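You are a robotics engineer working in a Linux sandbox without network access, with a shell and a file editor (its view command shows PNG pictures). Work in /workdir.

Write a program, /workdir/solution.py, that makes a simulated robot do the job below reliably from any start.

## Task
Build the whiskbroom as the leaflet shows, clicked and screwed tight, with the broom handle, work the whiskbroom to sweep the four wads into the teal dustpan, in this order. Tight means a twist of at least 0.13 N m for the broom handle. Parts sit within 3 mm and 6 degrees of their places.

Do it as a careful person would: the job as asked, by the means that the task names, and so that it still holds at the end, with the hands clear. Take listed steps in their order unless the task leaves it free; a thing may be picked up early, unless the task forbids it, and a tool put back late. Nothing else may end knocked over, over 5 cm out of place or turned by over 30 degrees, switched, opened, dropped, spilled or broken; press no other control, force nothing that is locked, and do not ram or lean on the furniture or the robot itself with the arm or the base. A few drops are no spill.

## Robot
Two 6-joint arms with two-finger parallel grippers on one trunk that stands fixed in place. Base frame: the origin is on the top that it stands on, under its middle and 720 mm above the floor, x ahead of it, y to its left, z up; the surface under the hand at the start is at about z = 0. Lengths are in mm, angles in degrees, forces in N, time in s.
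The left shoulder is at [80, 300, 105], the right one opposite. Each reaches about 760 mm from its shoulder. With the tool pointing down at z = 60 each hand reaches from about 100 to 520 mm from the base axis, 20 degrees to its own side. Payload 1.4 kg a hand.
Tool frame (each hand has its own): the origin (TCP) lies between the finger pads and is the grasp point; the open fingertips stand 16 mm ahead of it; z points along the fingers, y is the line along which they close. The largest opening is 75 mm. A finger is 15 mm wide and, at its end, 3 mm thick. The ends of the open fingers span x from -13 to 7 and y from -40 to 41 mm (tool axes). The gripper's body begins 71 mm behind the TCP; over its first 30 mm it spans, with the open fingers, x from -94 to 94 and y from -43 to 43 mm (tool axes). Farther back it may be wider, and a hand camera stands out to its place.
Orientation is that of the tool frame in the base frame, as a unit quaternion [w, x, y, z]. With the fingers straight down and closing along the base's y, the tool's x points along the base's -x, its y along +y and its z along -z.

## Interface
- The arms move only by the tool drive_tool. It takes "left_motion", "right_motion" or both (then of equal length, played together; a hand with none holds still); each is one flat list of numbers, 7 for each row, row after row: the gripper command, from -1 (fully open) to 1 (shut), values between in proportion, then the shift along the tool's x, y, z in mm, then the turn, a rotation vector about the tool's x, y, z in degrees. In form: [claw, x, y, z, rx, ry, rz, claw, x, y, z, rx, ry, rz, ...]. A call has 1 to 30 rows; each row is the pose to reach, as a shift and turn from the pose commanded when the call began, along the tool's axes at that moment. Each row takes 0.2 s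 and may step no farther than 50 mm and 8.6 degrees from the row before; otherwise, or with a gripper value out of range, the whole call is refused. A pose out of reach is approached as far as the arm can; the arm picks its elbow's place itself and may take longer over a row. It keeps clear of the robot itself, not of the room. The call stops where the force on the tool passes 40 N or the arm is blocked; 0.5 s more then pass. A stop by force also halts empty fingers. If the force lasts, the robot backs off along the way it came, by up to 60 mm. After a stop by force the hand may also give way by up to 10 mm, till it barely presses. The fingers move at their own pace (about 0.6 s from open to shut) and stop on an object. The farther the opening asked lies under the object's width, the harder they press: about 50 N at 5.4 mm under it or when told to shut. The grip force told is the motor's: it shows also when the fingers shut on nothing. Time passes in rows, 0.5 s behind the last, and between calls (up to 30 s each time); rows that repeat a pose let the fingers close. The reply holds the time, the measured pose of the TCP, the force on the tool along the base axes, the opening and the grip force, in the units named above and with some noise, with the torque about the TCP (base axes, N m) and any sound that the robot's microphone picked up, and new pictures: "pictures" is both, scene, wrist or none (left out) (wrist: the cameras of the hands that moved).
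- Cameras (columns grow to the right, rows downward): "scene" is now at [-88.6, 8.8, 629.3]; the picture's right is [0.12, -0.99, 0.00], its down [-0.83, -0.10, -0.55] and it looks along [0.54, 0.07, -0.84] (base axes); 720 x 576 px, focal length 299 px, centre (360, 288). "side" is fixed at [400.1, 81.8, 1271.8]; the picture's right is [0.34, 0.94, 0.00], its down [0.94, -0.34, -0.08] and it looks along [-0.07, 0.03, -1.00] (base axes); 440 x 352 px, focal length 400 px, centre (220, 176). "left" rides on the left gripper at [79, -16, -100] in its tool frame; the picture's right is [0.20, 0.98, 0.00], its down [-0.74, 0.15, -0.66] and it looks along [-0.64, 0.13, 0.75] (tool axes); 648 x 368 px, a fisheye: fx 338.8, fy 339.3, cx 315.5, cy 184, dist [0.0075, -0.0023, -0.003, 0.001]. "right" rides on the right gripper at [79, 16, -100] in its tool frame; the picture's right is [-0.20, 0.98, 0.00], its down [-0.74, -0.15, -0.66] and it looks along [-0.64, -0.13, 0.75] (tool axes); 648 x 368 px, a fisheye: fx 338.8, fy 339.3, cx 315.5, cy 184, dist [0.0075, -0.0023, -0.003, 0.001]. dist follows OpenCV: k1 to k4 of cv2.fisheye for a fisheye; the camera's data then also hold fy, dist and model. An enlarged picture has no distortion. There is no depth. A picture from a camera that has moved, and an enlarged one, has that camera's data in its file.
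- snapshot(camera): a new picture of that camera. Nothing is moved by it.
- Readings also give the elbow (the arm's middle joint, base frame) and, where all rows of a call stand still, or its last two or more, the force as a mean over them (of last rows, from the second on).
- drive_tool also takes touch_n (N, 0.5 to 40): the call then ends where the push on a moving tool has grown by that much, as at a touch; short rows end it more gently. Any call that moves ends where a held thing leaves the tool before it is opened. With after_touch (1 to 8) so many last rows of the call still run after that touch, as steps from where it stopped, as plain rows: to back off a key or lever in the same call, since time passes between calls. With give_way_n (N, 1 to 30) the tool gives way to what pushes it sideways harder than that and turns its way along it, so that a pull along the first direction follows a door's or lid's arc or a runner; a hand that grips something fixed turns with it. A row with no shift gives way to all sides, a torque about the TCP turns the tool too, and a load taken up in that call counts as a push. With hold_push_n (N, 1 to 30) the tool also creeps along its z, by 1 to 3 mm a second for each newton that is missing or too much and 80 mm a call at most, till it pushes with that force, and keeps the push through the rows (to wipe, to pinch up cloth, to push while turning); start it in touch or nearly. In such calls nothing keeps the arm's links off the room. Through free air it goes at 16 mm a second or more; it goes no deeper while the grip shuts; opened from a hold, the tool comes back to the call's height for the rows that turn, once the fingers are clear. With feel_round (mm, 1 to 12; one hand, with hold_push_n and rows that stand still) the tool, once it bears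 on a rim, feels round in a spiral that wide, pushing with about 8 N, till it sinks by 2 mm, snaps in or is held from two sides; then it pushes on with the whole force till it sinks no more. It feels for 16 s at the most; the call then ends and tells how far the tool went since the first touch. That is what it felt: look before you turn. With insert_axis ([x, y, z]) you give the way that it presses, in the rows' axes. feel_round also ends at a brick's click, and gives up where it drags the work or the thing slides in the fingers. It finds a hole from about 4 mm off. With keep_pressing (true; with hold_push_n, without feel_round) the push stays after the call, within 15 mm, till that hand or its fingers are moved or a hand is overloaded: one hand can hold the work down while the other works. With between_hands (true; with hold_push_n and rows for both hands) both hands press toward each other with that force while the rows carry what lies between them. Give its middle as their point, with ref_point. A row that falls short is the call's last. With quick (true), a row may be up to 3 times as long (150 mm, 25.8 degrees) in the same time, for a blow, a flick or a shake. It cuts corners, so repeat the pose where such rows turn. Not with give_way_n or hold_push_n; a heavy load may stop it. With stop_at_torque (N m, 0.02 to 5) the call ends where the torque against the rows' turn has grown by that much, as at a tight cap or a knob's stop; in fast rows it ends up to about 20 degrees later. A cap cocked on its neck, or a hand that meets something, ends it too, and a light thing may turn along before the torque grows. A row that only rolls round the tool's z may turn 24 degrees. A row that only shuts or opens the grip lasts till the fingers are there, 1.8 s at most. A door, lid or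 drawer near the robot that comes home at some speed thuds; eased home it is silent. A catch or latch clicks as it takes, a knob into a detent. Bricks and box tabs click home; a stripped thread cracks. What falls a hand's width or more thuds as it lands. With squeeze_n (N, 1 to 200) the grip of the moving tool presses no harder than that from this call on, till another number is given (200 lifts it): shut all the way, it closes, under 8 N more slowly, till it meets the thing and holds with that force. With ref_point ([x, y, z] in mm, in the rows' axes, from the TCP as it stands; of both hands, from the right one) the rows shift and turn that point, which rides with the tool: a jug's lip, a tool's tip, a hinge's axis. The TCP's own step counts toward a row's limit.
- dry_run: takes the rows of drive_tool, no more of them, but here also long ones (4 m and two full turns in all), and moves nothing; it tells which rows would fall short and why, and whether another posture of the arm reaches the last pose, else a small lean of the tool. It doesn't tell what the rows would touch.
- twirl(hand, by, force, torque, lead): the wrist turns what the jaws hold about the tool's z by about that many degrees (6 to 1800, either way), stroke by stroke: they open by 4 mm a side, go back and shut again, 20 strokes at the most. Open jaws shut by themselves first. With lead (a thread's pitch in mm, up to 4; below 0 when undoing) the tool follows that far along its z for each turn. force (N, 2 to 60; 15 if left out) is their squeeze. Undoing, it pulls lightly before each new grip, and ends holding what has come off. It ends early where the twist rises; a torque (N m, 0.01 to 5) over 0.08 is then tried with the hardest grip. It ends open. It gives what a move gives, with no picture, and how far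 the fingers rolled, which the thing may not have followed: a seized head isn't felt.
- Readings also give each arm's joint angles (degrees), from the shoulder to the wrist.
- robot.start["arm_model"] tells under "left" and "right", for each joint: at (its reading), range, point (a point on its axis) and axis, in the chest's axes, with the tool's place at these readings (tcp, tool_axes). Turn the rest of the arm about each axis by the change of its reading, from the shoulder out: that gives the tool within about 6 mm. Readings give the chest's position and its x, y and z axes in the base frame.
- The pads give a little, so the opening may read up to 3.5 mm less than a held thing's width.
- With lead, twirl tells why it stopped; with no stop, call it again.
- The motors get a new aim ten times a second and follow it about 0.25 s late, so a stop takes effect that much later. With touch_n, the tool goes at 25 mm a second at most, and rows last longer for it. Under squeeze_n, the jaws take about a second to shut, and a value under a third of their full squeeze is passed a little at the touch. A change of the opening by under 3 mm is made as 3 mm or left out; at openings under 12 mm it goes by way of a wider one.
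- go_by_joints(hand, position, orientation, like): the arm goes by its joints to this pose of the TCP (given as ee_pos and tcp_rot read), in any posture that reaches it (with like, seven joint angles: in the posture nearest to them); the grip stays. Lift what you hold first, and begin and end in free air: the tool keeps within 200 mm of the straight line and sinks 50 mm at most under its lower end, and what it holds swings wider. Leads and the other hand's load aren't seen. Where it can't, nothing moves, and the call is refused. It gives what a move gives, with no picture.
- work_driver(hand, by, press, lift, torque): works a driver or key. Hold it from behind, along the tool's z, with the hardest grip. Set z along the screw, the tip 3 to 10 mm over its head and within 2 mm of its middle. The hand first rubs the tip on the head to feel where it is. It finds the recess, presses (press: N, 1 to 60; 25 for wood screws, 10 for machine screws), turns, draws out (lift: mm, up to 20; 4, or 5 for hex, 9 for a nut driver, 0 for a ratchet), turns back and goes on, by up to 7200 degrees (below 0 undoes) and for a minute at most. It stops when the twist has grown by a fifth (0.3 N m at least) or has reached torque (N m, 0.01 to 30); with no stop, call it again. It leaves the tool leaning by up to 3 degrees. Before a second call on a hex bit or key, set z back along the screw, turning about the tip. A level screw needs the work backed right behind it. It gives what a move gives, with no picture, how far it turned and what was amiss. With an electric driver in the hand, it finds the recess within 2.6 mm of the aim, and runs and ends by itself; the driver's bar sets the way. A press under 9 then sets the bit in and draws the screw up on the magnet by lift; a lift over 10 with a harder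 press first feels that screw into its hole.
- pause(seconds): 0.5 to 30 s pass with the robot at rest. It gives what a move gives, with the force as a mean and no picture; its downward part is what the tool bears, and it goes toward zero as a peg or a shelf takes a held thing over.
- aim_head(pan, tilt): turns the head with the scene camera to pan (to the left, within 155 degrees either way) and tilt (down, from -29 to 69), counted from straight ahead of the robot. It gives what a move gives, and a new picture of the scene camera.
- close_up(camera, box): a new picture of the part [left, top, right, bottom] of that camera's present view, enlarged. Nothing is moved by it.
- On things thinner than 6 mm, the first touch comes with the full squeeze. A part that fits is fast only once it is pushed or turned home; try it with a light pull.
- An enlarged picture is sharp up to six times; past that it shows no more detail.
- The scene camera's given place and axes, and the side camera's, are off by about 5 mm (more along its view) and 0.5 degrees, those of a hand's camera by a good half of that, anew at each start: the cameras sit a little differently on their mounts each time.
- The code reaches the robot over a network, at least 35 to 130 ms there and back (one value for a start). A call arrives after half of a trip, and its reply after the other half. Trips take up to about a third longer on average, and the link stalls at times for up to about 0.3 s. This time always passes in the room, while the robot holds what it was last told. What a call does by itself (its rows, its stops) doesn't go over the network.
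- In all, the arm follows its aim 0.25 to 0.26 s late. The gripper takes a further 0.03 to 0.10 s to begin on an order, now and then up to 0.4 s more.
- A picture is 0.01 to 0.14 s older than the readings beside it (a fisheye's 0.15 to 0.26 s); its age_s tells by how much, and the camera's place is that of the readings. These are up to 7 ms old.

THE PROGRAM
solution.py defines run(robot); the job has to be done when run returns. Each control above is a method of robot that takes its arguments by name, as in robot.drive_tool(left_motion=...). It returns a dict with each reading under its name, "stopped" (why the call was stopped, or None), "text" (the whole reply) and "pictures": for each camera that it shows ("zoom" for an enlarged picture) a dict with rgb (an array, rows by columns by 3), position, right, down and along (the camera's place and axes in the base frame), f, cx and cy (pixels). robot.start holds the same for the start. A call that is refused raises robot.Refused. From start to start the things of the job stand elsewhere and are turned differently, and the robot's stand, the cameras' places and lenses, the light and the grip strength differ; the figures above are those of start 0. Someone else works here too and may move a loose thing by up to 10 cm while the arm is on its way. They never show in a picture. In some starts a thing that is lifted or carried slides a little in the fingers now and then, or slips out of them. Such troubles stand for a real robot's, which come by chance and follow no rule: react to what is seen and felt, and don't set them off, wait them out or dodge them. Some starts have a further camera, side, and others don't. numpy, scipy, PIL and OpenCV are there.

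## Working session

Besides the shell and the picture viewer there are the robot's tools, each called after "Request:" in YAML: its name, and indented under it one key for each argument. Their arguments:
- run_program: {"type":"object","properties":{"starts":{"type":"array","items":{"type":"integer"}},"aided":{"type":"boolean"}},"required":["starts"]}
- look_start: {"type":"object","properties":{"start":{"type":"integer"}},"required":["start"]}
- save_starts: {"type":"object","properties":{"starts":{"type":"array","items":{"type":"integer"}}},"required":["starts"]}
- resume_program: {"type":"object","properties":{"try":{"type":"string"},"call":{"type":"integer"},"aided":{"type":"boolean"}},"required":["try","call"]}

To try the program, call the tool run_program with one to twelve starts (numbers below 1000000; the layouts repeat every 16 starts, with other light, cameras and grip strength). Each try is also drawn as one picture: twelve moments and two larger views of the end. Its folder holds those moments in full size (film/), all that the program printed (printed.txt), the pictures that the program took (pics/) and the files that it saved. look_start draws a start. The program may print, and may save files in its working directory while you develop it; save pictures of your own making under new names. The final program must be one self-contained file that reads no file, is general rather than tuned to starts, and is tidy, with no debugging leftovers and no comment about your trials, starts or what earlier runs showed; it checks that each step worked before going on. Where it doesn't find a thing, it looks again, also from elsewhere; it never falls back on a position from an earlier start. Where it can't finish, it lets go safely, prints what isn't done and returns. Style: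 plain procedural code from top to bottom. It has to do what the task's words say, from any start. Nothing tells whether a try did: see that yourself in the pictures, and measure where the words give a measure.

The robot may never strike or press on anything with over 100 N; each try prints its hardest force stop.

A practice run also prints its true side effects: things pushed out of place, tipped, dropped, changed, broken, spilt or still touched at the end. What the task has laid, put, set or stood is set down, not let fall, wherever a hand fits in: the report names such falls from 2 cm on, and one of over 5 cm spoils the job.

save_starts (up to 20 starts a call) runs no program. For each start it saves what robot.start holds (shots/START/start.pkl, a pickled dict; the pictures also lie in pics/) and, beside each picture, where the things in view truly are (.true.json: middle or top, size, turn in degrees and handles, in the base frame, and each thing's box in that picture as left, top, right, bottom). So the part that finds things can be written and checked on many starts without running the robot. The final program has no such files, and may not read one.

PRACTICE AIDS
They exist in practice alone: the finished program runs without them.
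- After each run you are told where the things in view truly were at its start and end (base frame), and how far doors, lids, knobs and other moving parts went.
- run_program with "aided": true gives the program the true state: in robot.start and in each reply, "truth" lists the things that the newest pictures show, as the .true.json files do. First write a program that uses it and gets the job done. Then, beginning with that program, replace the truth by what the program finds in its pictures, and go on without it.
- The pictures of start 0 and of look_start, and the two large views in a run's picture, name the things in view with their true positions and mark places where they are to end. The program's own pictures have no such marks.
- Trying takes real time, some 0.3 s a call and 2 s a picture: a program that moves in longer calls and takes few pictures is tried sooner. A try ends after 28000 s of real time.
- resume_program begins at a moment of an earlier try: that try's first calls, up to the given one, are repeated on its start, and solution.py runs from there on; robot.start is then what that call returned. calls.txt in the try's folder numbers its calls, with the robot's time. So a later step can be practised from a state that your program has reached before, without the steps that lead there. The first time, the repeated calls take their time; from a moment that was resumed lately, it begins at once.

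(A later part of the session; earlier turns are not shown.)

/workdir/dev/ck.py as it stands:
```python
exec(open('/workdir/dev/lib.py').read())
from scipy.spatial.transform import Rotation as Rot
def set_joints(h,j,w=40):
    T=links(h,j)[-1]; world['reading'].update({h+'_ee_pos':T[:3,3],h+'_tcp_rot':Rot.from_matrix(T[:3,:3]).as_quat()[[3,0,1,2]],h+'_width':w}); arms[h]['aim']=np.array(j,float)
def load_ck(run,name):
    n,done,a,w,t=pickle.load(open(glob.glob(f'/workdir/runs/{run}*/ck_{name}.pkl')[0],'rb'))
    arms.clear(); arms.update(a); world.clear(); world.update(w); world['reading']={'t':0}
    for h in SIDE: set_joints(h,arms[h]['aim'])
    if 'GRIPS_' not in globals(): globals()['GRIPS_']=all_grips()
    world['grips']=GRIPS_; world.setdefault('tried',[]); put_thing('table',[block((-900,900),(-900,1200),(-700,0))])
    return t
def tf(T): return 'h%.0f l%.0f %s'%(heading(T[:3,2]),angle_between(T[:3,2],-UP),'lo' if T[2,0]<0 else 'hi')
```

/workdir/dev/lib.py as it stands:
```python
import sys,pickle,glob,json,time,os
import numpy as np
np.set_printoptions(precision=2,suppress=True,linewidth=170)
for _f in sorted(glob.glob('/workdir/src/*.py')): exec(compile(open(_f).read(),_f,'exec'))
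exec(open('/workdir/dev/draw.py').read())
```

```bash
cd /workdir && awk -F'[][ ]' '$2>=340 && $2<=500' runs/040_start197/log.txt | cut -c1-190
```

```text
[343 t=618 cpu=86] plan_move right shoulder ('h90 l51 lo', np.int64(30), array([ -0.,  -0., 101.]), np.True_)
[353 t=636 cpu=86] settle 4 [ 1.7 -0.4  0.6] [-0.3  0.1 -0.3]
[354 t=637 cpu=86] take right shoulder [0.0, 28.4]
[355 t=640 cpu=86] HEARD snap
[355 t=640 cpu=86] push right True
[357 t=643 cpu=86] TRUTH shoulder (array([  1.,   1., 139.]), 'yaw', 180.0, 'tilt', 0, 'bar', [416.0, 41.0, 95.0], 0)
[358 t=644 cpu=86] CHECKPOINT shoulder 420 MB 03:52
[358 t=644 cpu=86] plan_move right collar ('h-24 l39 lo', np.int64(29), array([ -0.,  -0., 155.]), np.True_)
[366 t=657 cpu=89] best_pose collar (array([-135.7, -364.2,    1.3]), 'tilt', 0, 'yaw', 113, np.float64(0.78))
[366 t=657 cpu=89] plan_move right collar ('h-27 l42 lo', np.int64(29), array([  0.,  -0., 155.]), np.True_)
[373 t=670 cpu=89] settle 2 [-0.1 -0.3 -1.1] [0.  0.2 0.1]
[374 t=670 cpu=89] take right collar [0.0, 27.2]
[383 t=686 cpu=92] check_hold [ 1.3  0.7 -0.1 -2.   1.7  0. ] at [  4.8   0.6 191.7] share 0.71 [0.34, 0.49]
[388 t=697 cpu=92] settle 4 [ 0.9  1.6 -1.2] [-0.1  0.2  0.1]
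[390 t=697 cpu=92] check_hold [ 0.1  0.  -0.4 -0.8  1.1  0. ] at [  1.7   0.2 178. ] share 0.70 [0.42, 0.5]
[394 t=706 cpu=92] settle 4 [-0.7 -0.5 -1.3] [-0.4  0.2 -0.2]
[396 t=706 cpu=94] check_hold [ 0.3 -0.6 -0.3 -0.7  1.  -0.1] at [  1.2  -3.1 178.1] share 0.62 [0.37, 0.44]
[400 t=716 cpu=94] settle 4 [ 1.1 -1.9  0.8] [ 0.1 -0.1 -0. ]
[402 t=716 cpu=96] check_hold [-0.3  0.6 -0.   0.1  0.3  0.1] at [  1.2  -1.6 180.4] share 0.62 [0.32, 0.49]
[406 t=727 cpu=96] settle 4 [ 0.9 -0.6  0.2] [-0.1  0.  -0.2]
[408 t=727 cpu=98] check_hold [-0.3 -0.1  0.  -0.1  0.   0. ] at [  1.2  -0.9 179.8] share 0.61 [0.31, 0.45]
[412 t=737 cpu=98] settle 4 [0.2 0.2 1.1] [0.  0.2 0.1]
[414 t=737 cpu=99] check_hold [ 0.3  0.1  0.3  0.7 -1.1 -0. ] at [  0.4  -0.  180.6] share 0.68 [0.38, 0.52]
[420 t=751 cpu=99] settle 4 [ 0.2 -0.6  0.7] [ 0.2 -0.1 -0.3]
[422 t=751 cpu=101] check_hold [-0.9 -0.1 -0.2 -1.   1.4  0.1] at [ -1.5  -0.8 180.5] share 0.63 [0.34, 0.52]
[428 t=765 cpu=101] settle 4 [2.1 0.2 0.6] [ 0.2  0.  -0.1]
[430 t=765 cpu=103] check_hold [ 0.7  0.6 -0.   0.5 -0.3 -0. ] at [  2.4  -0.1 180. ] share 0.64 [0.35, 0.52]
[430 t=765 cpu=103] PRINT the collar did not go on
[431 t=767 cpu=103] get_clear left None
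[433 t=770 cpu=103] get_clear right None
[442 t=783 cpu=106] check_hold [-0.9 -1.1  1.1  2.1 -2.3 -0. ] at [ -3.8  -1.9 185.7] share 0.61 [0.36, 0.67]
[447 t=795 cpu=106] settle 4 [0.5 1.2 3. ] [ 0.3 -0.3 -0. ]
[449 t=795 cpu=107] check_hold [ 0.7  0.7  0.2  1.1 -1.6  0. ] at [  0.8   3.3 183.3] share 0.67 [0.45, 0.73]
[453 t=805 cpu=107] settle 4 [ 0.1 -0.7 -0.3] [-0.2  0.  -0.1]
[455 t=805 cpu=108] check_hold [ 0.2  0.1  0.   0.1 -0.2  0. ] at [ -0.2  -0.5 179.4] share 0.70 [0.43, 0.72]
[459 t=813 cpu=108] settle 2 [ 0.1  0.1 -0.1] [0.1 0.2 0.1]
[461 t=813 cpu=108] check_hold [-0.  -0.1 -0.  -0.2  0.1 -0. ] at [ -0.7  -0.9 178.8] share 0.70 [0.35, 0.63]
[467 t=825 cpu=108] settle 4 [ 0.5  0.8 -0.7] [-0.3 -0.   0. ]
[469 t=825 cpu=109] check_hold [ 0.2  0.  -0.  -0.1 -0.1 -0. ] at [ -0.2   0.  178.8] share 0.68 [0.44, 0.62]
[475 t=837 cpu=109] settle 4 [-0.8 -0.2 -0.5] [-0.  -0.  -0.1]
[477 t=837 cpu=109] check_hold [-0.1  0.  -0.  -0.2  0.2  0. ] at [ -1.4  -1.5 178.9] share 0.69 [0.38, 0.68]
[483 t=849 cpu=109] settle 4 [-1.6 -0.3  0.3] [0.1 0.  0.1]
[485 t=849 cpu=111] check_hold [-0.2 -0.1  0.1  0.1 -0.   0. ] at [ -3.2  -0.6 179.9] share 0.66 [0.51, 0.68]
[487 t=855 cpu=111] settle 2 [ 0.1  0.4 -0.5] [ 0.1 -0.   0.3]
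[489 t=855 cpu=112] check_hold [ 0.6  0.2 -0.1  0.  -0.1 -0. ] at [ -0.    0.2 178.8] share 0.66 [0.43, 0.66]
[491 t=860 cpu=112] PRINT the collar did not go on
[492 t=861 cpu=112] get_clear left None
[494 t=864 cpu=112] get_clear right None
[499 t=874 cpu=113] check_hold [-0.3 -0.2  0.1 -0.1 -0.   0. ] at [-127.3  -43.6   24.7] share 0.83 [-1.0]
```

```bash
cd /workdir && awk -F'[][ ]' '$2>=235 && $2<=320' runs/040_start203/log.txt | cut -c1-190
```

```text
[236 t=407 cpu=66] settle 2 [ 0.2 -0.1  0. ] [-0.2 -0.   0.1]
[238 t=407 cpu=68] check_hold [-0.1  0.2 10.7  0.2  1.5  1. ] at [ -0.5  63.6 126.8] share 0.84 [0.66, 0.69]
[241 t=412 cpu=70] check_hold [-0.3  0.1  2.7  0.2  0.3  0.1] at [ 0.  64.1 95.1] share 0.69 [0.82, 0.68]
[251 t=430 cpu=70] settle 4 [-0.5 -1.8  0.3] [-0.3 -0.  -0.3]
[252 t=433 cpu=70] push left False
[253 t=436 cpu=70] push left False
[254 t=439 cpu=70] push left False
[261 t=448 cpu=70] settle 4 [ 2.1 -1.9  1. ] [-0.5 -0.6 -0.1]
[262 t=451 cpu=70] push left False
[263 t=454 cpu=70] push left False
[264 t=457 cpu=70] push left False
[266 t=459 cpu=71] height_seen right tuft 6 (None, np.float64(-0.02))
[267 t=464 cpu=71] HEARD pop, pop
[270 t=468 cpu=71] HEARD pop, thud
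[271 t=468 cpu=71] height_seen left tuft 6 (None, np.float64(0.0))
[272 t=469 cpu=72] KEY stopped in row 1 (left hand) the held thing left the tool; the commanded pose is now the measured one
[272 t=469 cpu=72] STOP stopped in row 1 (left hand): the held thing left the tool; the commanded pose is now the measured one [array([ 56.,  21., 101.,  31., 128., -28.])]
[272 t=469 cpu=72] PRINT the left arm did not get through: stopped in row 1 (left hand): the held thing left the tool; the commanded pose is now the measured one
[273 t=470 cpu=72] get_clear left None
[274 t=471 cpu=72] get_clear right None
[281 t=488 cpu=72] settle 1 [ 0.   0.7 -0.7] [0.  0.2 0.2]
[282 t=491 cpu=72] push left False
[283 t=494 cpu=72] push left False
[284 t=497 cpu=72] push left False
[288 t=502 cpu=72] settle 1 [ 0.8 -0.  -0.3] [-0.2 -0.1  0.1]
[289 t=505 cpu=72] push left False
[290 t=508 cpu=72] push left False
[291 t=511 cpu=72] push left False
[296 t=525 cpu=74] height_seen left tuft 6 (None, np.float64(0.03))
[299 t=530 cpu=74] height_seen left tuft 6 (None, np.float64(0.07))
[299 t=530 cpu=74] PRINT the tuft 6 does not sit home
[300 t=531 cpu=74] get_clear left None
[301 t=532 cpu=74] get_clear right None
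[302 t=539 cpu=75] plan_move left tuft 6 ('h-90 l48 hi', np.float64(18.0), array([ 0., 64., 35.]), np.True_)
[310 t=554 cpu=79] best_pose tuft 6 (array([-67.2,  83.7,  23.2]), 'tilt', 91, 'yaw', 65, np.float64(0.47))
[314 t=561 cpu=82] best_pose tuft 6 (array([-66.9,  83.6,  24. ]), 'tilt', 92, 'yaw', 72, np.float64(0.42))
[314 t=561 cpu=82] PRINT the tuft 6 is not where it was seen
[315 t=564 cpu=82] get_clear left None
[316 t=565 cpu=82] get_clear right None
```

```bash
cd /workdir && awk -F'[][ ]' '$2>=520 && $2<=850' runs/040_start201/log.txt | cut -c1-190
```

```text
[520 t=1030 cpu=125] check_hold [ 0.3  0.3  0.3  0.9 -1.1  0. ] at [  2.1   0.6 296.1] share 0.85 [0.69, 0.88]
[525 t=1042 cpu=125] settle 4 [-0.4  0.1 -0.2] [ 0.2  0.  -0.2]
[527 t=1042 cpu=126] check_hold [-0.3 -0.2 -0.3 -0.4  0.7  0. ] at [ -0.6   0.3 284.5] share 0.79 [0.93, 0.81]
[530 t=1052 cpu=126] push right False
[533 t=1055 cpu=126] height_seen left sleeve (np.float64(227.2), np.float64(0.03))
[533 t=1055 cpu=126] TRUTH sleeve (array([  0.,   1., 251.]), 'yaw', 29.0, 'tilt', 0, 'bar', [415.0, 41.0, 95.0], 0)
[534 t=1056 cpu=126] CHECKPOINT sleeve 421 MB 04:03
[535 t=1060 cpu=126] plan_move right cap ('h-33 l18 lo', np.int64(25), array([  0.,  -0., 275.]), np.True_)
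[544 t=1076 cpu=133] best_pose cap (array([  44.2, -176.7,   12.3]), 'tilt', 84, 'yaw', 79, np.float64(0.7))
[544 t=1076 cpu=134] plan_move right cap ('h-3 l12 lo', np.int64(25), array([  0.,   0., 275.]), np.True_)
[551 t=1094 cpu=134] settle 1 [-0.3  0.   1.1] [-0.  -0.2  0.1]
[552 t=1095 cpu=134] take right cap [0.0, 23.2]
[562 t=1116 cpu=136] check_hold [ 0.4 -0.5 -0.  -4.8 -0.9 -0.4] at [  0.4  -2.5 295.5] share 0.74 [0.89, 0.65]
[562 t=1116 cpu=136] PRINT the right arm does not reach that far
[563 t=1119 cpu=136] get_clear left None
[565 t=1121 cpu=136] get_clear right None
[566 t=1126 cpu=136] PRINT the right arm does not reach that far
[568 t=1128 cpu=136] get_clear left None
[570 t=1130 cpu=136] get_clear right None
[574 t=1140 cpu=137] check_hold [ 3.7  0.8 -3.3 -0.1  2.8  1.2] at [-133.7  -39.    37.5] share 0.87 [-1.0]
[578 t=1146 cpu=137] set_down right 
[578 t=1146 cpu=137] put_aside right None
[579 t=1150 cpu=137] plan_move right cap ('h-180 l3 hi', np.int64(25), array([  0.,   0., 275.]), np.True_)
[588 t=1166 cpu=145] best_pose cap (array([-143.5,  -39.8,   21.8]), 'tilt', 89, 'yaw', 89, np.float64(0.77))
[588 t=1166 cpu=145] plan_move right cap ('h-176 l8 hi', np.int64(25), array([ -0.,   0., 275.]), np.True_)
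[593 t=1182 cpu=145] PRINT the cap is not where it was seen
[594 t=1184 cpu=145] get_clear left None
[595 t=1185 cpu=145] get_clear right None
[596 t=1190 cpu=145] plan_move right cap ('h-176 l8 hi', np.int64(25), array([ -0.,   0., 275.]), np.True_)
[605 t=1204 cpu=151] best_pose cap (array([-64.7,   4.4,  21.8]), 'tilt', 90, 'yaw', -49, np.float64(0.68))
[609 t=1213 cpu=157] best_pose cap (array([-62.2,   0.8,  21.8]), 'tilt', 90, 'yaw', -84, np.float64(0.58))
[614 t=1229 cpu=166] best_pose cap (array([-63.2,   0.4,  21.7]), 'tilt', 87, 'yaw', -83, np.float64(0.56))
[614 t=1229 cpu=168] plan_move right cap ('h11 l49 lo', np.int64(25), array([-150.,  155.,   41.]), np.False_)
[620 t=1249 cpu=169] settle 1 [ 0.2 -0.3 -1.1] [-0.4 -0.   0. ]
[621 t=1250 cpu=169] take right cap [0.0, 23.2]
[626 t=1262 cpu=170] check_hold [ 0.3 -0.2 -0.   0.4  0.3  0. ] at [-149.8  155.    58.9] share 0.66 [-1.0]
[630 t=1269 cpu=170] set_down right 
[640 t=1289 cpu=176] best_pose cap (array([-150.4,  150.7,   59.2]), 'tilt', 126, 'yaw', 161, np.float64(0.69))
[640 t=1289 cpu=178] PRINT the right hand found no way to take the cap
[641 t=1297 cpu=178] get_clear left None
[642 t=1298 cpu=178] get_clear right None
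[643 t=1303 cpu=180] plan_move left cap ('h-44 l49 hi', np.int64(25), array([ -0.,  -0., 275.]), np.True_)
[653 t=1322 cpu=186] best_pose cap (array([-155.4,  153.2,   58.7]), 'tilt', 128, 'yaw', 52, np.float64(0.58))
[658 t=1334 cpu=194] best_pose cap (array([-154.8,  153.5,   58.8]), 'tilt', 128, 'yaw', 50, np.float64(0.62))
[662 t=1346 cpu=204] best_pose cap (array([-154.8,  153.9,   59.1]), 'tilt', 130, 'yaw', 29, np.float64(0.64))
[662 t=1346 cpu=205] plan_move left cap ('h-128 l27 hi', np.int64(25), array([ -0.,   0., 275.]), np.True_)
[669 t=1370 cpu=205] settle 1 [-0.5  0.7 -0.9] [0.4 0.2 0.1]
[670 t=1371 cpu=205] take left cap [24.8, 38.4]
[680 t=1392 cpu=209] check_hold [ 0.3  0.7  2.2 -0.5 -2.8  0.1] at [  0.5   6.  298.4] share 0.61 [0.67, 0.73]
[685 t=1404 cpu=209] settle 4 [-0.6 -1.1  7. ] [-1.6 -1.4 -0.4]
[687 t=1404 cpu=210] check_hold [-0.1  1.8  0.5  0.5  5.  -0.1] at [ -1.4   1.3 293.2] share 0.56 [0.43, 0.55]
[691 t=1415 cpu=210] settle 4 [-1.5  1.   7.9] [-2.1 -1.6 -0.2]
[693 t=1415 cpu=211] check_hold [-1.3  0.  -0.2  1.4 10.4 -0.4] at [ -4.8   0.9 295.2] share 0.59 [0.93, 0.62]
[693 t=1415 cpu=211] PRINT the left arm does not reach that far
[697 t=1420 cpu=211] get_clear left None
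[698 t=1421 cpu=211] get_clear right None
[699 t=1426 cpu=211] PRINT the left arm does not reach that far
[701 t=1428 cpu=211] get_clear left None
[702 t=1429 cpu=211] get_clear right None
[705 t=1437 cpu=211] check_hold [ 2.4 -0.  -0.6 -0.   3.3 -0.4] at [-134.4  -41.1   40. ] share 0.71 [-1.0]
[709 t=1442 cpu=211] set_down left 
[709 t=1442 cpu=211] put_aside left None
[710 t=1448 cpu=212] plan_move right cap ('h0 l12 lo', np.int64(25), array([ -0.,   0., 275.]), np.True_)
[719 t=1467 cpu=218] best_pose cap (array([-147.4,  -40.9,   26.4]), 'tilt', 124, 'yaw', -46, np.float64(0.83))
[719 t=1467 cpu=218] plan_move right cap ('h122 l22 hi', np.int64(25), array([  0.,   0., 275.]), np.True_)
[726 t=1491 cpu=219] settle 1 [ 0.7  0.3 -0.3] [-0.  -0.   0.1]
[727 t=1492 cpu=219] take right cap [39.7, 23.9]
[738 t=1517 cpu=222] check_hold [ 1.7 -0.2  1.2  0.1  5.6 -0. ] at [  2.6   1.2 296.3] share 0.60 [0.55, 0.53]
[743 t=1529 cpu=222] settle 4 [-0.5  0.8 -2.9] [-0.6  0.5 -0. ]
[745 t=1529 cpu=222] check_hold [-0.9  0.1 -2.8  0.9 -2.4  0.4] at [ -1.    0.2 281.3] share 0.61 [0.55, 0.47]
[749 t=1538 cpu=222] settle 4 [-0.3 -1.   0.8] [ 0.3 -0.  -0.1]
[751 t=1538 cpu=223] check_hold [-1.3  0.3 -0.9  0.1  2.1  0. ] at [  0.1  -1.2 286.5] share 0.61 [0.58, 0.47]
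[755 t=1548 cpu=223] settle 4 [-0.2  0.   1.5] [ 0.6 -0.2 -0. ]
[757 t=1548 cpu=223] check_hold [-0.9  0.  -1.4  0.2 -0.6  0.1] at [  0.4  -1.5 286.5] share 0.62 [0.68, 0.53]
[761 t=1557 cpu=223] settle 4 [ 0.3 -0.3 -0.1] [ 0.2  0.1 -0.1]
[763 t=1557 cpu=224] check_hold [-0.8  0.4 -1.4 -0.   1.6 -0. ] at [ -0.4   0.5 284.7] share 0.64 [0.84, 0.4]
[769 t=1570 cpu=224] settle 4 [-0.1 -0.2  1.6] [0.1 0.1 0.1]
[771 t=1570 cpu=224] check_hold [-0.2  0.1 -0.6  0.  -0.2  0. ] at [  0.3  -1.  287.2] share 0.65 [0.89, 0.47]
[777 t=1583 cpu=224] settle 4 [-0.3 -0.2  1.7] [ 0.4 -0.3 -0. ]
[779 t=1583 cpu=226] check_hold [-0.3  0.  -0.5  0.1  0.2 -0. ] at [ -0.1  -1.1 286.8] share 0.61 [0.92, 0.5]
[785 t=1596 cpu=226] settle 4 [-0.3  0.1  1.5] [ 0.2 -0.3  0.2]
[787 t=1596 cpu=228] check_hold [ 1.1  0.6 -0.7  0.7 -8.2  0.2] at [  2.1  -0.3 286. ] share 0.63 [0.94, 0.5]
[787 t=1596 cpu=228] PRINT the cap did not go on
[788 t=1600 cpu=228] get_clear left None
[790 t=1603 cpu=228] get_clear right None
[800 t=1620 cpu=231] check_hold [-3.1 -0.8  1.8 -1.1 26.2 -1.2] at [ -3.7   0.3 293.5] share 0.56 [0.73, 0.76]
[800 t=1620 cpu=231] PRINT the right arm does not reach that far
[801 t=1624 cpu=231] get_clear left None
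[803 t=1626 cpu=231] get_clear right None
[808 t=1640 cpu=232] check_hold [ 0.2  0.6  1.6 -0.   1.3  0. ] at [-139.2  -39.2   42.7] share 0.73 [-1.0]
[811 t=1645 cpu=232] KEY stops so far 1, the hardest at 40 N
[811 t=1645 cpu=232] KEY stopped in row 1 (right hand) the force on the tool passed its limit at 40 N (the readings are from after the stop); the commanded pose is now the measured one
[811 t=1645 cpu=232] STOP stopped in row 1 (right hand): the force on the tool passed its limit at 40 N (the readings are from after the [array([ 63.,  13., 118.,  25., 126.,  47.])]
[811 t=1645 cpu=232] PRINT the right arm did not get through: stopped in row 1 (right hand): the force on the tool passed its limit at 40 N (the readings are from after the stop); the comman
[812 t=1646 cpu=232] get_clear left None
[813 t=1647 cpu=232] get_clear right None
[816 t=1658 cpu=232] plan_move right cap ('h0 l12 lo', np.int64(25), array([ -0.,   0., 275.]), np.True_)
[826 t=1678 cpu=239] best_pose cap (array([-98.8, -54.2,  23.9]), 'tilt', 63, 'yaw', 55, np.float64(0.54))
[830 t=1690 cpu=246] best_pose cap (array([-108. ,  -49. ,   36.8]), 'tilt', 171, 'yaw', -59, np.float64(0.59))
[834 t=1705 cpu=256] best_pose cap (array([-107.8,  -49.1,   36.5]), 'tilt', 171, 'yaw', -83, np.float64(0.56))
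[834 t=1705 cpu=258] plan_move right cap ('h9 l56 lo', np.int64(25), array([-131.,  -30.,   28.]), np.False_)
[839 t=1731 cpu=259] PRINT the cap is not where it was seen
[839 t=1731 cpu=259] GAVE UP giving up after ten attempts
[840 t=1733 cpu=259] get_clear left None
[841 t=1734 cpu=259] get_clear right None
```

```bash
cd /workdir && awk -F'[][ ]' '$2>=205 && $2<=240' runs/040_start203/log.txt | cut -c1-190; cat dev/sv.py | head -40; cat dev/r4.py
```

```text
[206 t=363 cpu=63] settle 4 [-1.2  0.6 -1.7] [0.2 0.3 0. ]
[208 t=363 cpu=63] check_hold [ 1.5 -0.1  0.   0.  -0.9  0. ] at [ -0.7  37.7 115. ] share 0.76 [0.73, 0.64]
[211 t=366 cpu=64] check_hold [ 0.3  0.2 -0.4  0.2  0.5  0.5] at [-0.1 39.  91.8] share 0.76 [0.7, 0.71]
[218 t=378 cpu=64] settle 1 [-0.8 -0.3  0.4] [-0.3 -0.  -0. ]
[219 t=381 cpu=64] HEARD snap
[219 t=381 cpu=64] push left True
[221 t=384 cpu=64] CHECKPOINT tuft 5 424 MB 03:47
[221 t=384 cpu=64] plan_move left tuft 6 ('h0 l42 lo', np.float64(24.4), array([-0., 64., 35.]), np.True_)
[221 t=384 cpu=64] plan_move left tuft 6 ('h0 l42 lo', np.float64(24.4), array([-0., 64., 35.]), np.True_)
[227 t=392 cpu=65] settle 1 [-0.2 -0.3  0.2] [ 0.1 -0.  -0.1]
[228 t=393 cpu=65] take left tuft 6 [23.6, 75.0]
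[233 t=400 cpu=66] check_hold [ 1.2  0.   0.4 -0.1 -1.8  0.3] at [  2.8  63.  128.8] share 0.81 [0.65, 0.69]
[236 t=407 cpu=66] settle 2 [ 0.2 -0.1  0. ] [-0.2 -0.   0.1]
[238 t=407 cpu=68] check_hold [-0.1  0.2 10.7  0.2  1.5  1. ] at [ -0.5  63.6 126.8] share 0.84 [0.66, 0.69]
# sv RUN first-call last-call [scale] [cols] [raw]: views with overlays
exec(open('dev/lib.py').read())
V=load(sys.argv[1]); a,b=int(sys.argv[2]),int(sys.argv[3]); ims=[]
for v in V:
    if a<=v['n']<=b and (v['f']>480 or 'wide' in sys.argv):
        im=v['rgb'].copy()
        if 'raw' not in sys.argv:
            for n,p in v['things'].items():
                if n in PARTS: draw_part(im,v,n,p,(0,255,0))
            if 'held' in v: draw_part(im,v,*v['held'])
        cv2.putText(im,f"{v['n']} {v['hand']} {v.get('tag','')}",(5,25),0,.8,(255,255,0),2); ims.append(im)
sheet(ims,int(sys.argv[5]) if len(sys.argv)>5 else 3,'a',float(sys.argv[4]) if len(sys.argv)>4 else .6); print(len(ims))
# r4 RUN ck a b: motions between calls a and b with clearances
exec(open('dev/ck.py').read())
run,ck,a,b=sys.argv[1],sys.argv[2],int(sys.argv[3]),int(sys.argv[4])
load_ck(run,ck); d=pickle.load(open(glob.glob(f'runs/{run}*/data.pkl')[0],'rb'))
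for h,n,aim,row,j,F,M,stop in d['forces']:
    if n<=b: set_joints(h,j,30)
    if a<=n<=b:
        A,B=robot_balls('left',read_joints('left'),30),robot_balls('right',read_joints('right'),30); D=cdist(A[:,:3],B[:,:3])-A[:,3:]-B[:,3]
        T=tool_at(h,j); print(h,n,'aim',aim.round(),'err',(j-aim).round(1),'tool',T[:3,3].round(),tf(T),'F',np.round(F),'arms gap %.0f'%D.min(),np.unravel_index(D.argmin(),D.shape)[0],D.argmin()%len(B),stop and stop[:30])
```

```bash
cd /workdir && python dev/sv.py 040_start203 236 272 0.5 4; python dev/r4.py 040_start203 tuft5 234 272 | cut -c1-170
```

```text
6
left 234 aim [ 36.  21.  64.  60. 108.  29.] err [ 0.1 -0.7  0.8 -1.3  0.7 -0.5] tool [ -4.  64. 222.] h-1 l41 lo F [-5.  3. -4.] arms gap 220 28 58 None
left 235 aim [ 36.  19.  67.  57. 109.  29.] err [ 0.   0.2 -0.3  0.9  0.2  0.5] tool [ -6.  65. 215.] h-0 l40 lo F [ 3. -4.  3.] arms gap 220 28 58 None
left 236 aim [ 36.  20.  67.  57. 108.  28.] err [-0.1  0.1 -0.2  0.8  0.1  0.6] tool [ -4.  64. 214.] h-1 l40 lo F [ 4. -3.  4.] arms gap 219 28 58 None
left 239 aim [ 36.  16.  80.  46. 108.  27.] err [ 0.1  0.3 -0.4  1.   0.1  0.6] tool [ -6.  64. 181.] h-2 l42 lo F [ 4. -4.  3.] arms gap 216 24 58 None
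left 242 aim [ 36.  15.  95.  31. 108.  27.] err [-0.1 -0.7 -0.5  0.9  0.3  0.3] tool [ -6.  64. 127.] h-2 l43 lo F [-3.  1. 13.] arms gap 214 32 48 None
left 243 aim [ 36.  15.  95.  31. 108.  27.] err [-0.1 -0.9  0.1  0.4  1.  -0.2] tool [ -6.  67. 127.] h-2 l44 lo F [-7.  7.  7.] arms gap 216 32 48 None
left 244 aim [ 36.  14.  92.  35. 109.  27.] err [-0.  -0.1  0.7 -1.   0.2 -0. ] tool [ -6.  68. 143.] h-2 l44 lo F [ 0. -0. -4.] arms gap 220 32 48 None
left 245 aim [ 36.  14.  92.  35. 109.  27.] err [ 0.   0.   0.4 -0.7  0.3 -0. ] tool [ -5.  67. 144.] h-2 l44 lo F [-1.  2.  0.] arms gap 219 32 48 None
left 246 aim [32. 24. 71. 55. 95. 15.] err [ 0.1 -0.4  0.3 -1.1  0.7  0.8] tool [ -1.  63. 155.] h-14 l31 lo F [-5.  4. -3.] arms gap 209 24 58 None
left 247 aim [32. 24. 75. 52. 95. 15.] err [ 0.  -0.3  0.1  0.1  0.1  0.9] tool [ -4.  63. 139.] h-16 l30 lo F [ 2. -2.  1.] arms gap 210 24 58 None
left 248 aim [32. 24. 77. 50. 96. 15.] err [ 0.1 -0.1 -0.2 -0.1 -0.5  0.3] tool [ -3.  62. 136.] h-16 l31 lo F [ 4. -4.  4.] arms gap 209 256 186 None
left 249 aim [32. 24. 77. 51. 96. 15.] err [ 0.  -0.1 -0.7 -0.3 -0.6  0.4] tool [ -2.  63. 136.] h-15 l31 lo F [ 1. -3.  4.] arms gap 210 256 186 None
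left 250 aim [32. 24. 77. 51. 96. 15.] err [ 0.  -0.5  0.1 -1.3 -0.8  0.6] tool [ -3.  63. 133.] h-16 l31 lo F [ 5. -4.  6.] arms gap 209 256 186 None
left 251 aim [32. 24. 77. 51. 96. 15.] err [ 0.1 -0.4 -0.1 -1.1 -1.   0.5] tool [ -4.  62. 133.] h-16 l30 lo F [-1. -2.  2.] arms gap 208 256 186 None
left 252 aim [32. 24. 77. 50. 95. 15.] err [ 0.1 -0.3  0.6 -0.8 -0.3  0. ] tool [ -4.  62. 130.] h-16 l30 lo F [ 1. -2. -0.] arms gap 207 256 186 None
left 253 aim [32. 24. 77. 50. 95. 15.] err [-0.1 -0.1 -0.1 -0.2 -0.4 -0.1] tool [ -3.  63. 131.] h-16 l30 lo F [-5.  2. -3.] arms gap 208 256 186 None
left 254 aim [32. 24. 77. 50. 95. 15.] err [ 0.1 -0.2  0.  -0.1 -0.6 -0.1] tool [ -5.  61. 132.] h-16 l30 lo F [-6.  2. -4.] arms gap 207 256 186 None
left 255 aim [32. 25. 69. 58. 96. 15.] err [ 0.  -0.3  0.2 -1.1 -0.8  0.2] tool [ -2.  62. 162.] h-16 l31 lo F [-6.  2. -5.] arms gap 208 24 58 None
left 256 aim [32. 24. 71. 55. 95. 15.] err [-0.   0.2 -0.2  0.6 -0.7  0.4] tool [ -6.  62. 151.] h-16 l29 lo F [ 6. -5.  1.] arms gap 208 24 58 None
left 257 aim [32. 23. 75. 52. 96. 15.] err [ 0.1  0.3 -0.4  1.2 -1.2  0.8] tool [ -8.  62. 140.] h-16 l29 lo F [ 4. -4.  2.] arms gap 209 256 186 None
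left 258 aim [32. 23. 77. 49. 96. 15.] err [ 0.1  0.1 -0.2  1.  -1.1  0.3] tool [ -5.  63. 132.] h-16 l30 lo F [ 4. -6.  1.] arms gap 208 256 186 None
left 259 aim [32. 23. 77. 49. 96. 15.] err [ 0.1  0.2 -0.2  0.3 -1.2  0.6] tool [ -2.  62. 135.] h-16 l31 lo F [ 4. -4.  3.] arms gap 209 256 186 None
left 260 aim [32. 23. 77. 50. 96. 15.] err [ 0.1  0.   0.1 -0.4 -1.3  0.7] tool [ -2.  62. 134.] h-16 l31 lo F [ 5. -6.  2.] arms gap 209 256 186 None
left 261 aim [32. 23. 77. 50. 96. 15.] err [ 0.1 -0.1  0.2 -0.9 -1.4  0.6] tool [ -2.  62. 134.] h-16 l31 lo F [ 3. -3. -0.] arms gap 209 256 186 None
left 262 aim [32. 24. 77. 50. 95. 15.] err [ 0.1 -0.2  0.5 -0.7 -0.4 -0. ] tool [ -4.  61. 130.] h-16 l30 lo F [ 3. -3.  1.] arms gap 206 256 186 None
left 263 aim [32. 24. 77. 50. 95. 15.] err [ 0.  -0.1  0.4 -0.8 -0.7  0.1] tool [ -4.  61. 129.] h-16 l30 lo F [-1. -1. -1.] arms gap 206 256 48 None
left 264 aim [32. 24. 77. 50. 95. 15.] err [ 0.1 -0.1  0.2 -0.4 -0.7  0.2] tool [ -5.  61. 130.] h-17 l30 lo F [-3.  2. -3.] arms gap 206 256 48 None
left 265 aim [32. 25. 69. 58. 96. 15.] err [ 0.1 -0.5  0.6 -1.5 -1.1  0.5] tool [ -2.  61. 162.] h-16 l31 lo F [-7.  0. -5.] arms gap 207 24 58 None
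left 267 aim [ 56.  22. 101.  31. 128. -27.] err [ -0.1  -1.8  -1.1 -13.2   6.9  -3.7] tool [-35.  11. 130.] h4 l59 lo F [ 7. -4. 23.] arms gap 124 255 48 None
left 272 aim [ 46.  14. 103.  26.  99. -27.] err [10.1  8.  -1.7  4.9 28.6 -1.1] tool [-66.  32.  85.] h8 l47 lo F [-1.  1.  0.] arms gap 144 58 48 stopped in row 1 (left
```

View /workdir/v/a.png

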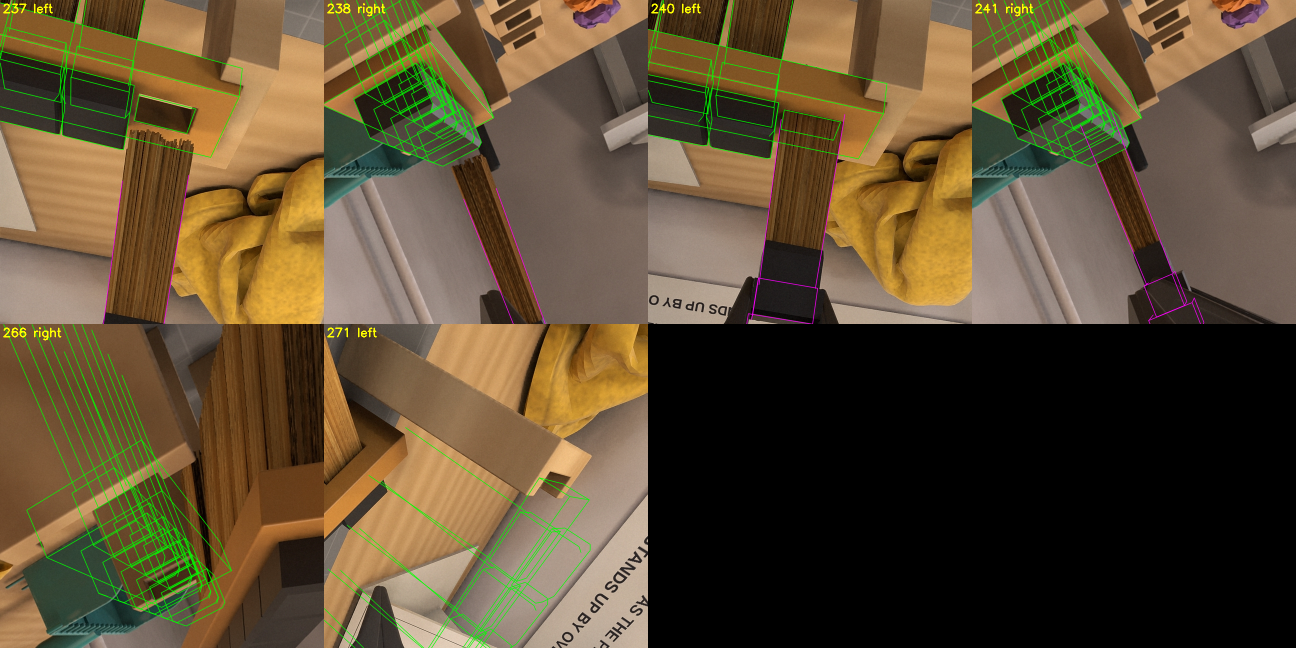

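```bash
cd /workdir && ls runs/040_start203 runs/040_start203/film; sed -n 238,268p runs/040_start203/calls.txt | cut -c1-220; ls runs/040_start203/pics | head -3; ls runs/040_start203/pics | wc -l
```

```text
runs/040_start203:
calls.txt
ck_ready.pkl
ck_tuft1.pkl
ck_tuft2.pkl
ck_tuft3.pkl
ck_tuft4.pkl
ck_tuft5.pkl
data.pkl
film
film.png
log.txt
pics
printed.txt
solution.py

runs/040_start203/film:
00_0s.png
01_50s.png
02_127s.png
03_231s.png
04_359s.png
05_553s.png
06_817s.png
07_1019s.png
08_1267s.png
09_1654s.png
10_2040s.png
11_2478s.png
238 407.3 s close_up
239 412.0 s drive_tool
240 412.1 s close_up
241 412.2 s close_up
242 417.1 s drive_tool
243 418.1 s drive_tool
244 419.2 s drive_tool
245 420.2 s drive_tool
246 422.9 s drive_tool
247 424.3 s drive_tool
248 425.7 s drive_tool
249 427.0 s drive_tool
250 428.4 s drive_tool
251 429.7 s drive_tool
252 432.7 s drive_tool
253 435.6 s drive_tool
254 438.7 s drive_tool
255 440.3 s drive_tool
256 441.4 s drive_tool
257 442.6 s drive_tool
258 443.9 s drive_tool
259 445.3 s drive_tool
260 446.6 s drive_tool
261 448.0 s drive_tool
262 450.9 s drive_tool
263 453.9 s drive_tool
264 456.9 s drive_tool
265 458.6 s drive_tool
266 458.7 s close_up
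267 464.5 s drive_tool
268 465.6 s pause
000_left.json
000_left.png
000_right.json
990
```

```bash
cd /workdir && cat src/30_shapes.py | sed -n 1,175p
```

```text
# ---------------------------------------------------------------- shapes
# A solid is a convex body: its corners, its planes and its edges with the two faces at each.


def solid(corners):
    corners = np.asarray(corners, float)
    hull = ConvexHull(corners)
    edges, faces = [], []
    for i, triangle in enumerate(hull.simplices):
        for k, j in enumerate(hull.neighbors[i]):
            if j > i and hull.equations[i, :3] @ hull.equations[j, :3] < 0.9999:
                edges.append(corners[np.delete(triangle, k)])
                faces.append(hull.equations[[i, j], :3])
    return {"corners": corners[hull.vertices], "planes": np.unique(hull.equations.round(5), axis=0),
            "edges": np.array(edges), "faces": np.array(faces)}


def block(xs, ys, zs):
    return solid([(x, y, z) for x in xs for y in ys for z in zs])


def box(half_x, half_y, z0, z1, x=0.0, y=0.0):
    return block((x - half_x, x + half_x), (y - half_y, y + half_y), (z0, z1))


def circle(radius, z, sides=24):
    a = np.arange(sides) * 2 * np.pi / sides
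    return np.c_[radius * np.cos(a), radius * np.sin(a), np.full(sides, z)]


def drum(*rings, sides=24):
    """A round solid through rings given as (radius, z)."""
    return solid(np.vstack([circle(radius, z, sides) for radius, z in rings]))


def outline(points):
    """The edges of a closed polygon."""
    points = np.asarray(points, float)
    return np.stack([points, np.roll(points, -1, 0)], 1)


def rectangle(half_x, half_y, z, x=0.0, y=0.0):
    return outline([(x + a * half_x, y + b * half_y, z) for a, b in ((-1, -1), (1, -1), (1, 1), (-1, 1))])


def placed_planes(shape, pose):
    """The planes of each solid of a shape that stands at a pose."""
    out = []
    for body in shape:
        normals = body["planes"][:, :3] @ pose[:3, :3].T
        out.append(np.c_[normals, body["planes"][:, 3] - normals @ pose[:3, 3]])
    return out


def ray_span(planes, origin, rays):
    """How far along each ray it enters and leaves a solid."""
    slope = rays @ planes[:, :3].T
    slope[np.abs(slope) < 1e-9] = 1e-9
    t = -(planes[:, :3] @ origin + planes[:, 3]) / slope
    return np.where(slope < 0, t, -1e9).max(1), np.where(slope > 0, t, 1e9).min(1)


def hidden(solids, eye, points, depth=0.7):
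    """Which points lie behind one of the solids as seen from the eye."""
    far = np.linalg.norm(points - eye, axis=1)
    rays = (points - eye) / far[:, None]
    out = np.zeros(len(points), bool)
    for planes in solids:
        enter, leave = ray_span(planes, eye, rays)
        out |= np.minimum(leave, far) - np.maximum(enter, 0) > depth
    return out


def gaps(solids, points):
    """About how far each point is from the nearest of the solids; below zero inside one."""
    firsts = np.cumsum([0] + [len(planes) for planes in solids[:-1]])
    planes = np.vstack(solids)
    return np.maximum.reduceat(points @ planes[:, :3].T + planes[:, 3], firsts, axis=1).min(1)


def finger_shape(width, side, pad=0.0):
    """One finger in the tool's frame: a plate that is given by x, thickness and z of its corners."""
    pieces = (((6.5, 3, 15.5), (-6.5, 3, 15.5), (-55, 18, -38), (-55, 25, -69), (9.5, 25, -69), (8, 14, -30)),
              ((-55, 18, -38), (-94, 24, -51), (-94, 25, -69), (-55, 25, -69)))
    return [solid([(x + math.copysign(pad, x), side * (width / 2 + y), z + pad)
                   for x, thick, z in piece for y in (-pad, thick + pad)]) for piece in pieces]


def gripper_shape(width, pad=1.5):
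    return [block((-96, 9), (-46, 46), (-200, -60))] + finger_shape(width, 1, pad) + finger_shape(width, -1, pad)


UPPER_ARM = box(32, 32, 0, 264)
FOREARM = box(30, 30, 0, 270, x=-60)

# The kit.
MAT_TOP = 9.3
BAR_TOP = 101.0
HOLDER_TOP = 41.3
SLOTS = [25.5 * (i - 2.5) for i in range(6)]
HOLDERS = [(x, y) for x in (-150, -40) for y in (155, 215, 275)]
MAT = box(119.8, 299.6, 0, MAT_TOP, x=-90.1)
POSTS = [box(23.8, 8.85, MAT_TOP, 97, y=y) for y in (-88.85, 88.85)]
HOLDER_BLOCKS = [box(12, 16.8, MAT_TOP, HOLDER_TOP, x, y) for x, y in HOLDERS]
BAR = [box(15, 88, 89, BAR_TOP)]
BAR_LINES = np.vstack([rectangle(15, 88, BAR_TOP)] + [rectangle(5.9, 10.85, BAR_TOP, y=y) for y in SLOTS])
GRID_LINES = np.array([[(-30.4 + 50 * i, -295, MAT_TOP), (-30.4 + 50 * i, 295, MAT_TOP)] for i in range(-3, 2)]
                      + [[(-205, 29.6 + 50 * i, MAT_TOP), (25, 29.6 + 50 * i, MAT_TOP)] for i in range(-6, 6)])
MAT_LINES = rectangle(119.8, 299.6, MAT_TOP, x=-90.1)
HANDLE_PEG = (-95, -190, MAT_TOP)
SPARE_PEG = box(8, 8, MAT_TOP, 21, -95, -265)
LEAFLET = [solid([(x, y, z) for x, z in ((-9, 0), (183, 270), (198, 0), (198, 270)) for y in (-217, 217)])]
WALL = [block((-300, 800), (-100, 0), (0, 900))]
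NEAREST_WALL = -455

# The parts, each with its origin in the middle of its underside as it stands in the broom.
TUFT = [solid(np.vstack([box(5.45, 11.75, 1, 2)["corners"], box(4.75, 10.05, 70, 70.7)["corners"]])), box(5.8, 10.7, 70.7, 84.3),
        solid(np.vstack([box(9, 12.2, 84.3, 95.5)["corners"], box(7.5, 10.7, 96, 97)["corners"]]))]
SHOULDER = [solid([(x, side * y, z) for x in (-15, 15) for side in (-1, 1)
                   for y, z in ((83, 0), (83, 16), (69, 26.5), (16, 47.7))]),
            drum((12, 47.7), (12, 54)), drum((5, 54), (5, 74.8), (3.8, 76), sides=12)]
COLLAR = [drum((14.5, 0), (14.5, 12))]
HANDLE = [drum((10.5, 0), (10.5, 59.8)), drum((8.5, 59.8), (8.5, 113.7), (7.25, 115))]
SLEEVE = [drum((12.6, 0), (12.6, 47))]
RING = shift(0, 0, 19) @ turn_y(90)
CAP = [drum((12.5, 0), (12.5, 11.5), (10.5, 13.5)),
       {**solid(carry(RING, drum((6.8, -1.75), (7.75, 0), (6.8, 1.75), sides=16)["corners"])), "ring": True}]
BRISTLE_REACH = 76.0
BROOM_IN_JIG = shift(0, 0, 16.7)
BROOM = [solid(body["corners"] + (0, 0, seat - 16.7)) for shape, seat in (
    (SHOULDER[:2], 101), (BAR, 0), ([box(6, BRISTLE_REACH, 0.7, 72.3)], 16.7), (COLLAR, 155), (HANDLE[:1], 167.5),
    (SLEEVE, 227.3), (CAP[:1], 274.7), ([drum((7.75, 13.5), (7.75, 26.7), sides=8)], 274.7)) for body in shape]

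# The dustpan has its origin under the middle of its back wall and its mouth toward x.
LIP, CREST, PAN_INSIDE = 130.0, 87.0, 91.5
PAN_HANDLE = shift(0, 0, 41) @ turn_y(-84.3)
PAN = [block((-2, CREST), (-94, 94), (0, 3)),
       solid([(x, y, z) for x, z in ((LIP, 0), (CREST, 0), (CREST, 7.6)) for y in (-94, 94)]),
       block((-2.2, 0.3), (-94, 94), (0, 48)),
       *(solid([(x, side * y, z) for x, z in ((-2, 0), (-2, 48), (49, 48), (119, 3), (119, 0)) for y in (PAN_INSIDE, 94)])
         for side in (-1, 1)),
       solid(carry(PAN_HANDLE, drum((9.5, 0), (11.5, 40), (10.5, 116), (5, 128), sides=12)["corners"]))]
WAD = [drum((8, 0), (15, 8), (15, 19), (8, 27), sides=8)]


def holes(radius, *heights):
    return np.vstack([outline(circle(radius, z, 16)) for z in heights])


def part(shape, colours, lines=np.zeros((0, 2, 3)), lying=()):
    """What a thing looks like: its solids with their colours, further lines on it, and how it may rest."""
    corners = np.vstack([body["corners"] for body in shape])
    centre = (corners.min(0) + corners.max(0)) / 2
    rests = [tip @ shift(-centre) for tip in [np.eye(4), *lying]]
    return {"shape": shape, "colours": colours, "lines": lines, "centre": centre,
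            "radius": np.linalg.norm(corners - centre, axis=1).max(),
            "rests": [shift(0, 0, -carry(rest, corners)[:, 2].min()) @ rest for rest in rests]}


TUFTS = [f"tuft {i + 1}" for i in range(6)]
WADS = [f"{colour} wad" for colour in ("amber", "red", "purple", "green")]
PARTS = {"bar": part(BAR, ["orange"], BAR_LINES[4:]),
         "shoulder": part(SHOULDER, ["orange"] * 3, rectangle(10.7, 78, 0), [turn_y(90)]),
         "collar": part(COLLAR, ["teal"], holes(5.8, 0, 12), [turn_y(90)]),
         "handle": part(HANDLE, ["white"] * 2, lying=[turn_y(91)]),
         "sleeve": part(SLEEVE, ["black"], holes(9.1, 0, 47), [turn_y(90)]),
         "cap": part(CAP, ["teal"] * 2, holes(9.1, 0),
                     [turn_y(tip) @ turn_z(spin) for tip in (90, 124) for spin in (0, 45, 90, 135)]),
         **{name: part(TUFT, ["brown", "black", "black"], lying=[turn_y(88), turn_x(90)]) for name in TUFTS},
         "broom": part(BROOM, ["orange"] * 3 + ["brown", "teal", "white", "black", "teal", "teal"],
                       lying=[turn_y(90), turn_y(-90)]),
         "dustpan": part(PAN, ["teal", "slate"] + ["teal"] * 4),
         **{name: part(WAD, name.split()[:1]) for name in WADS}}
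```

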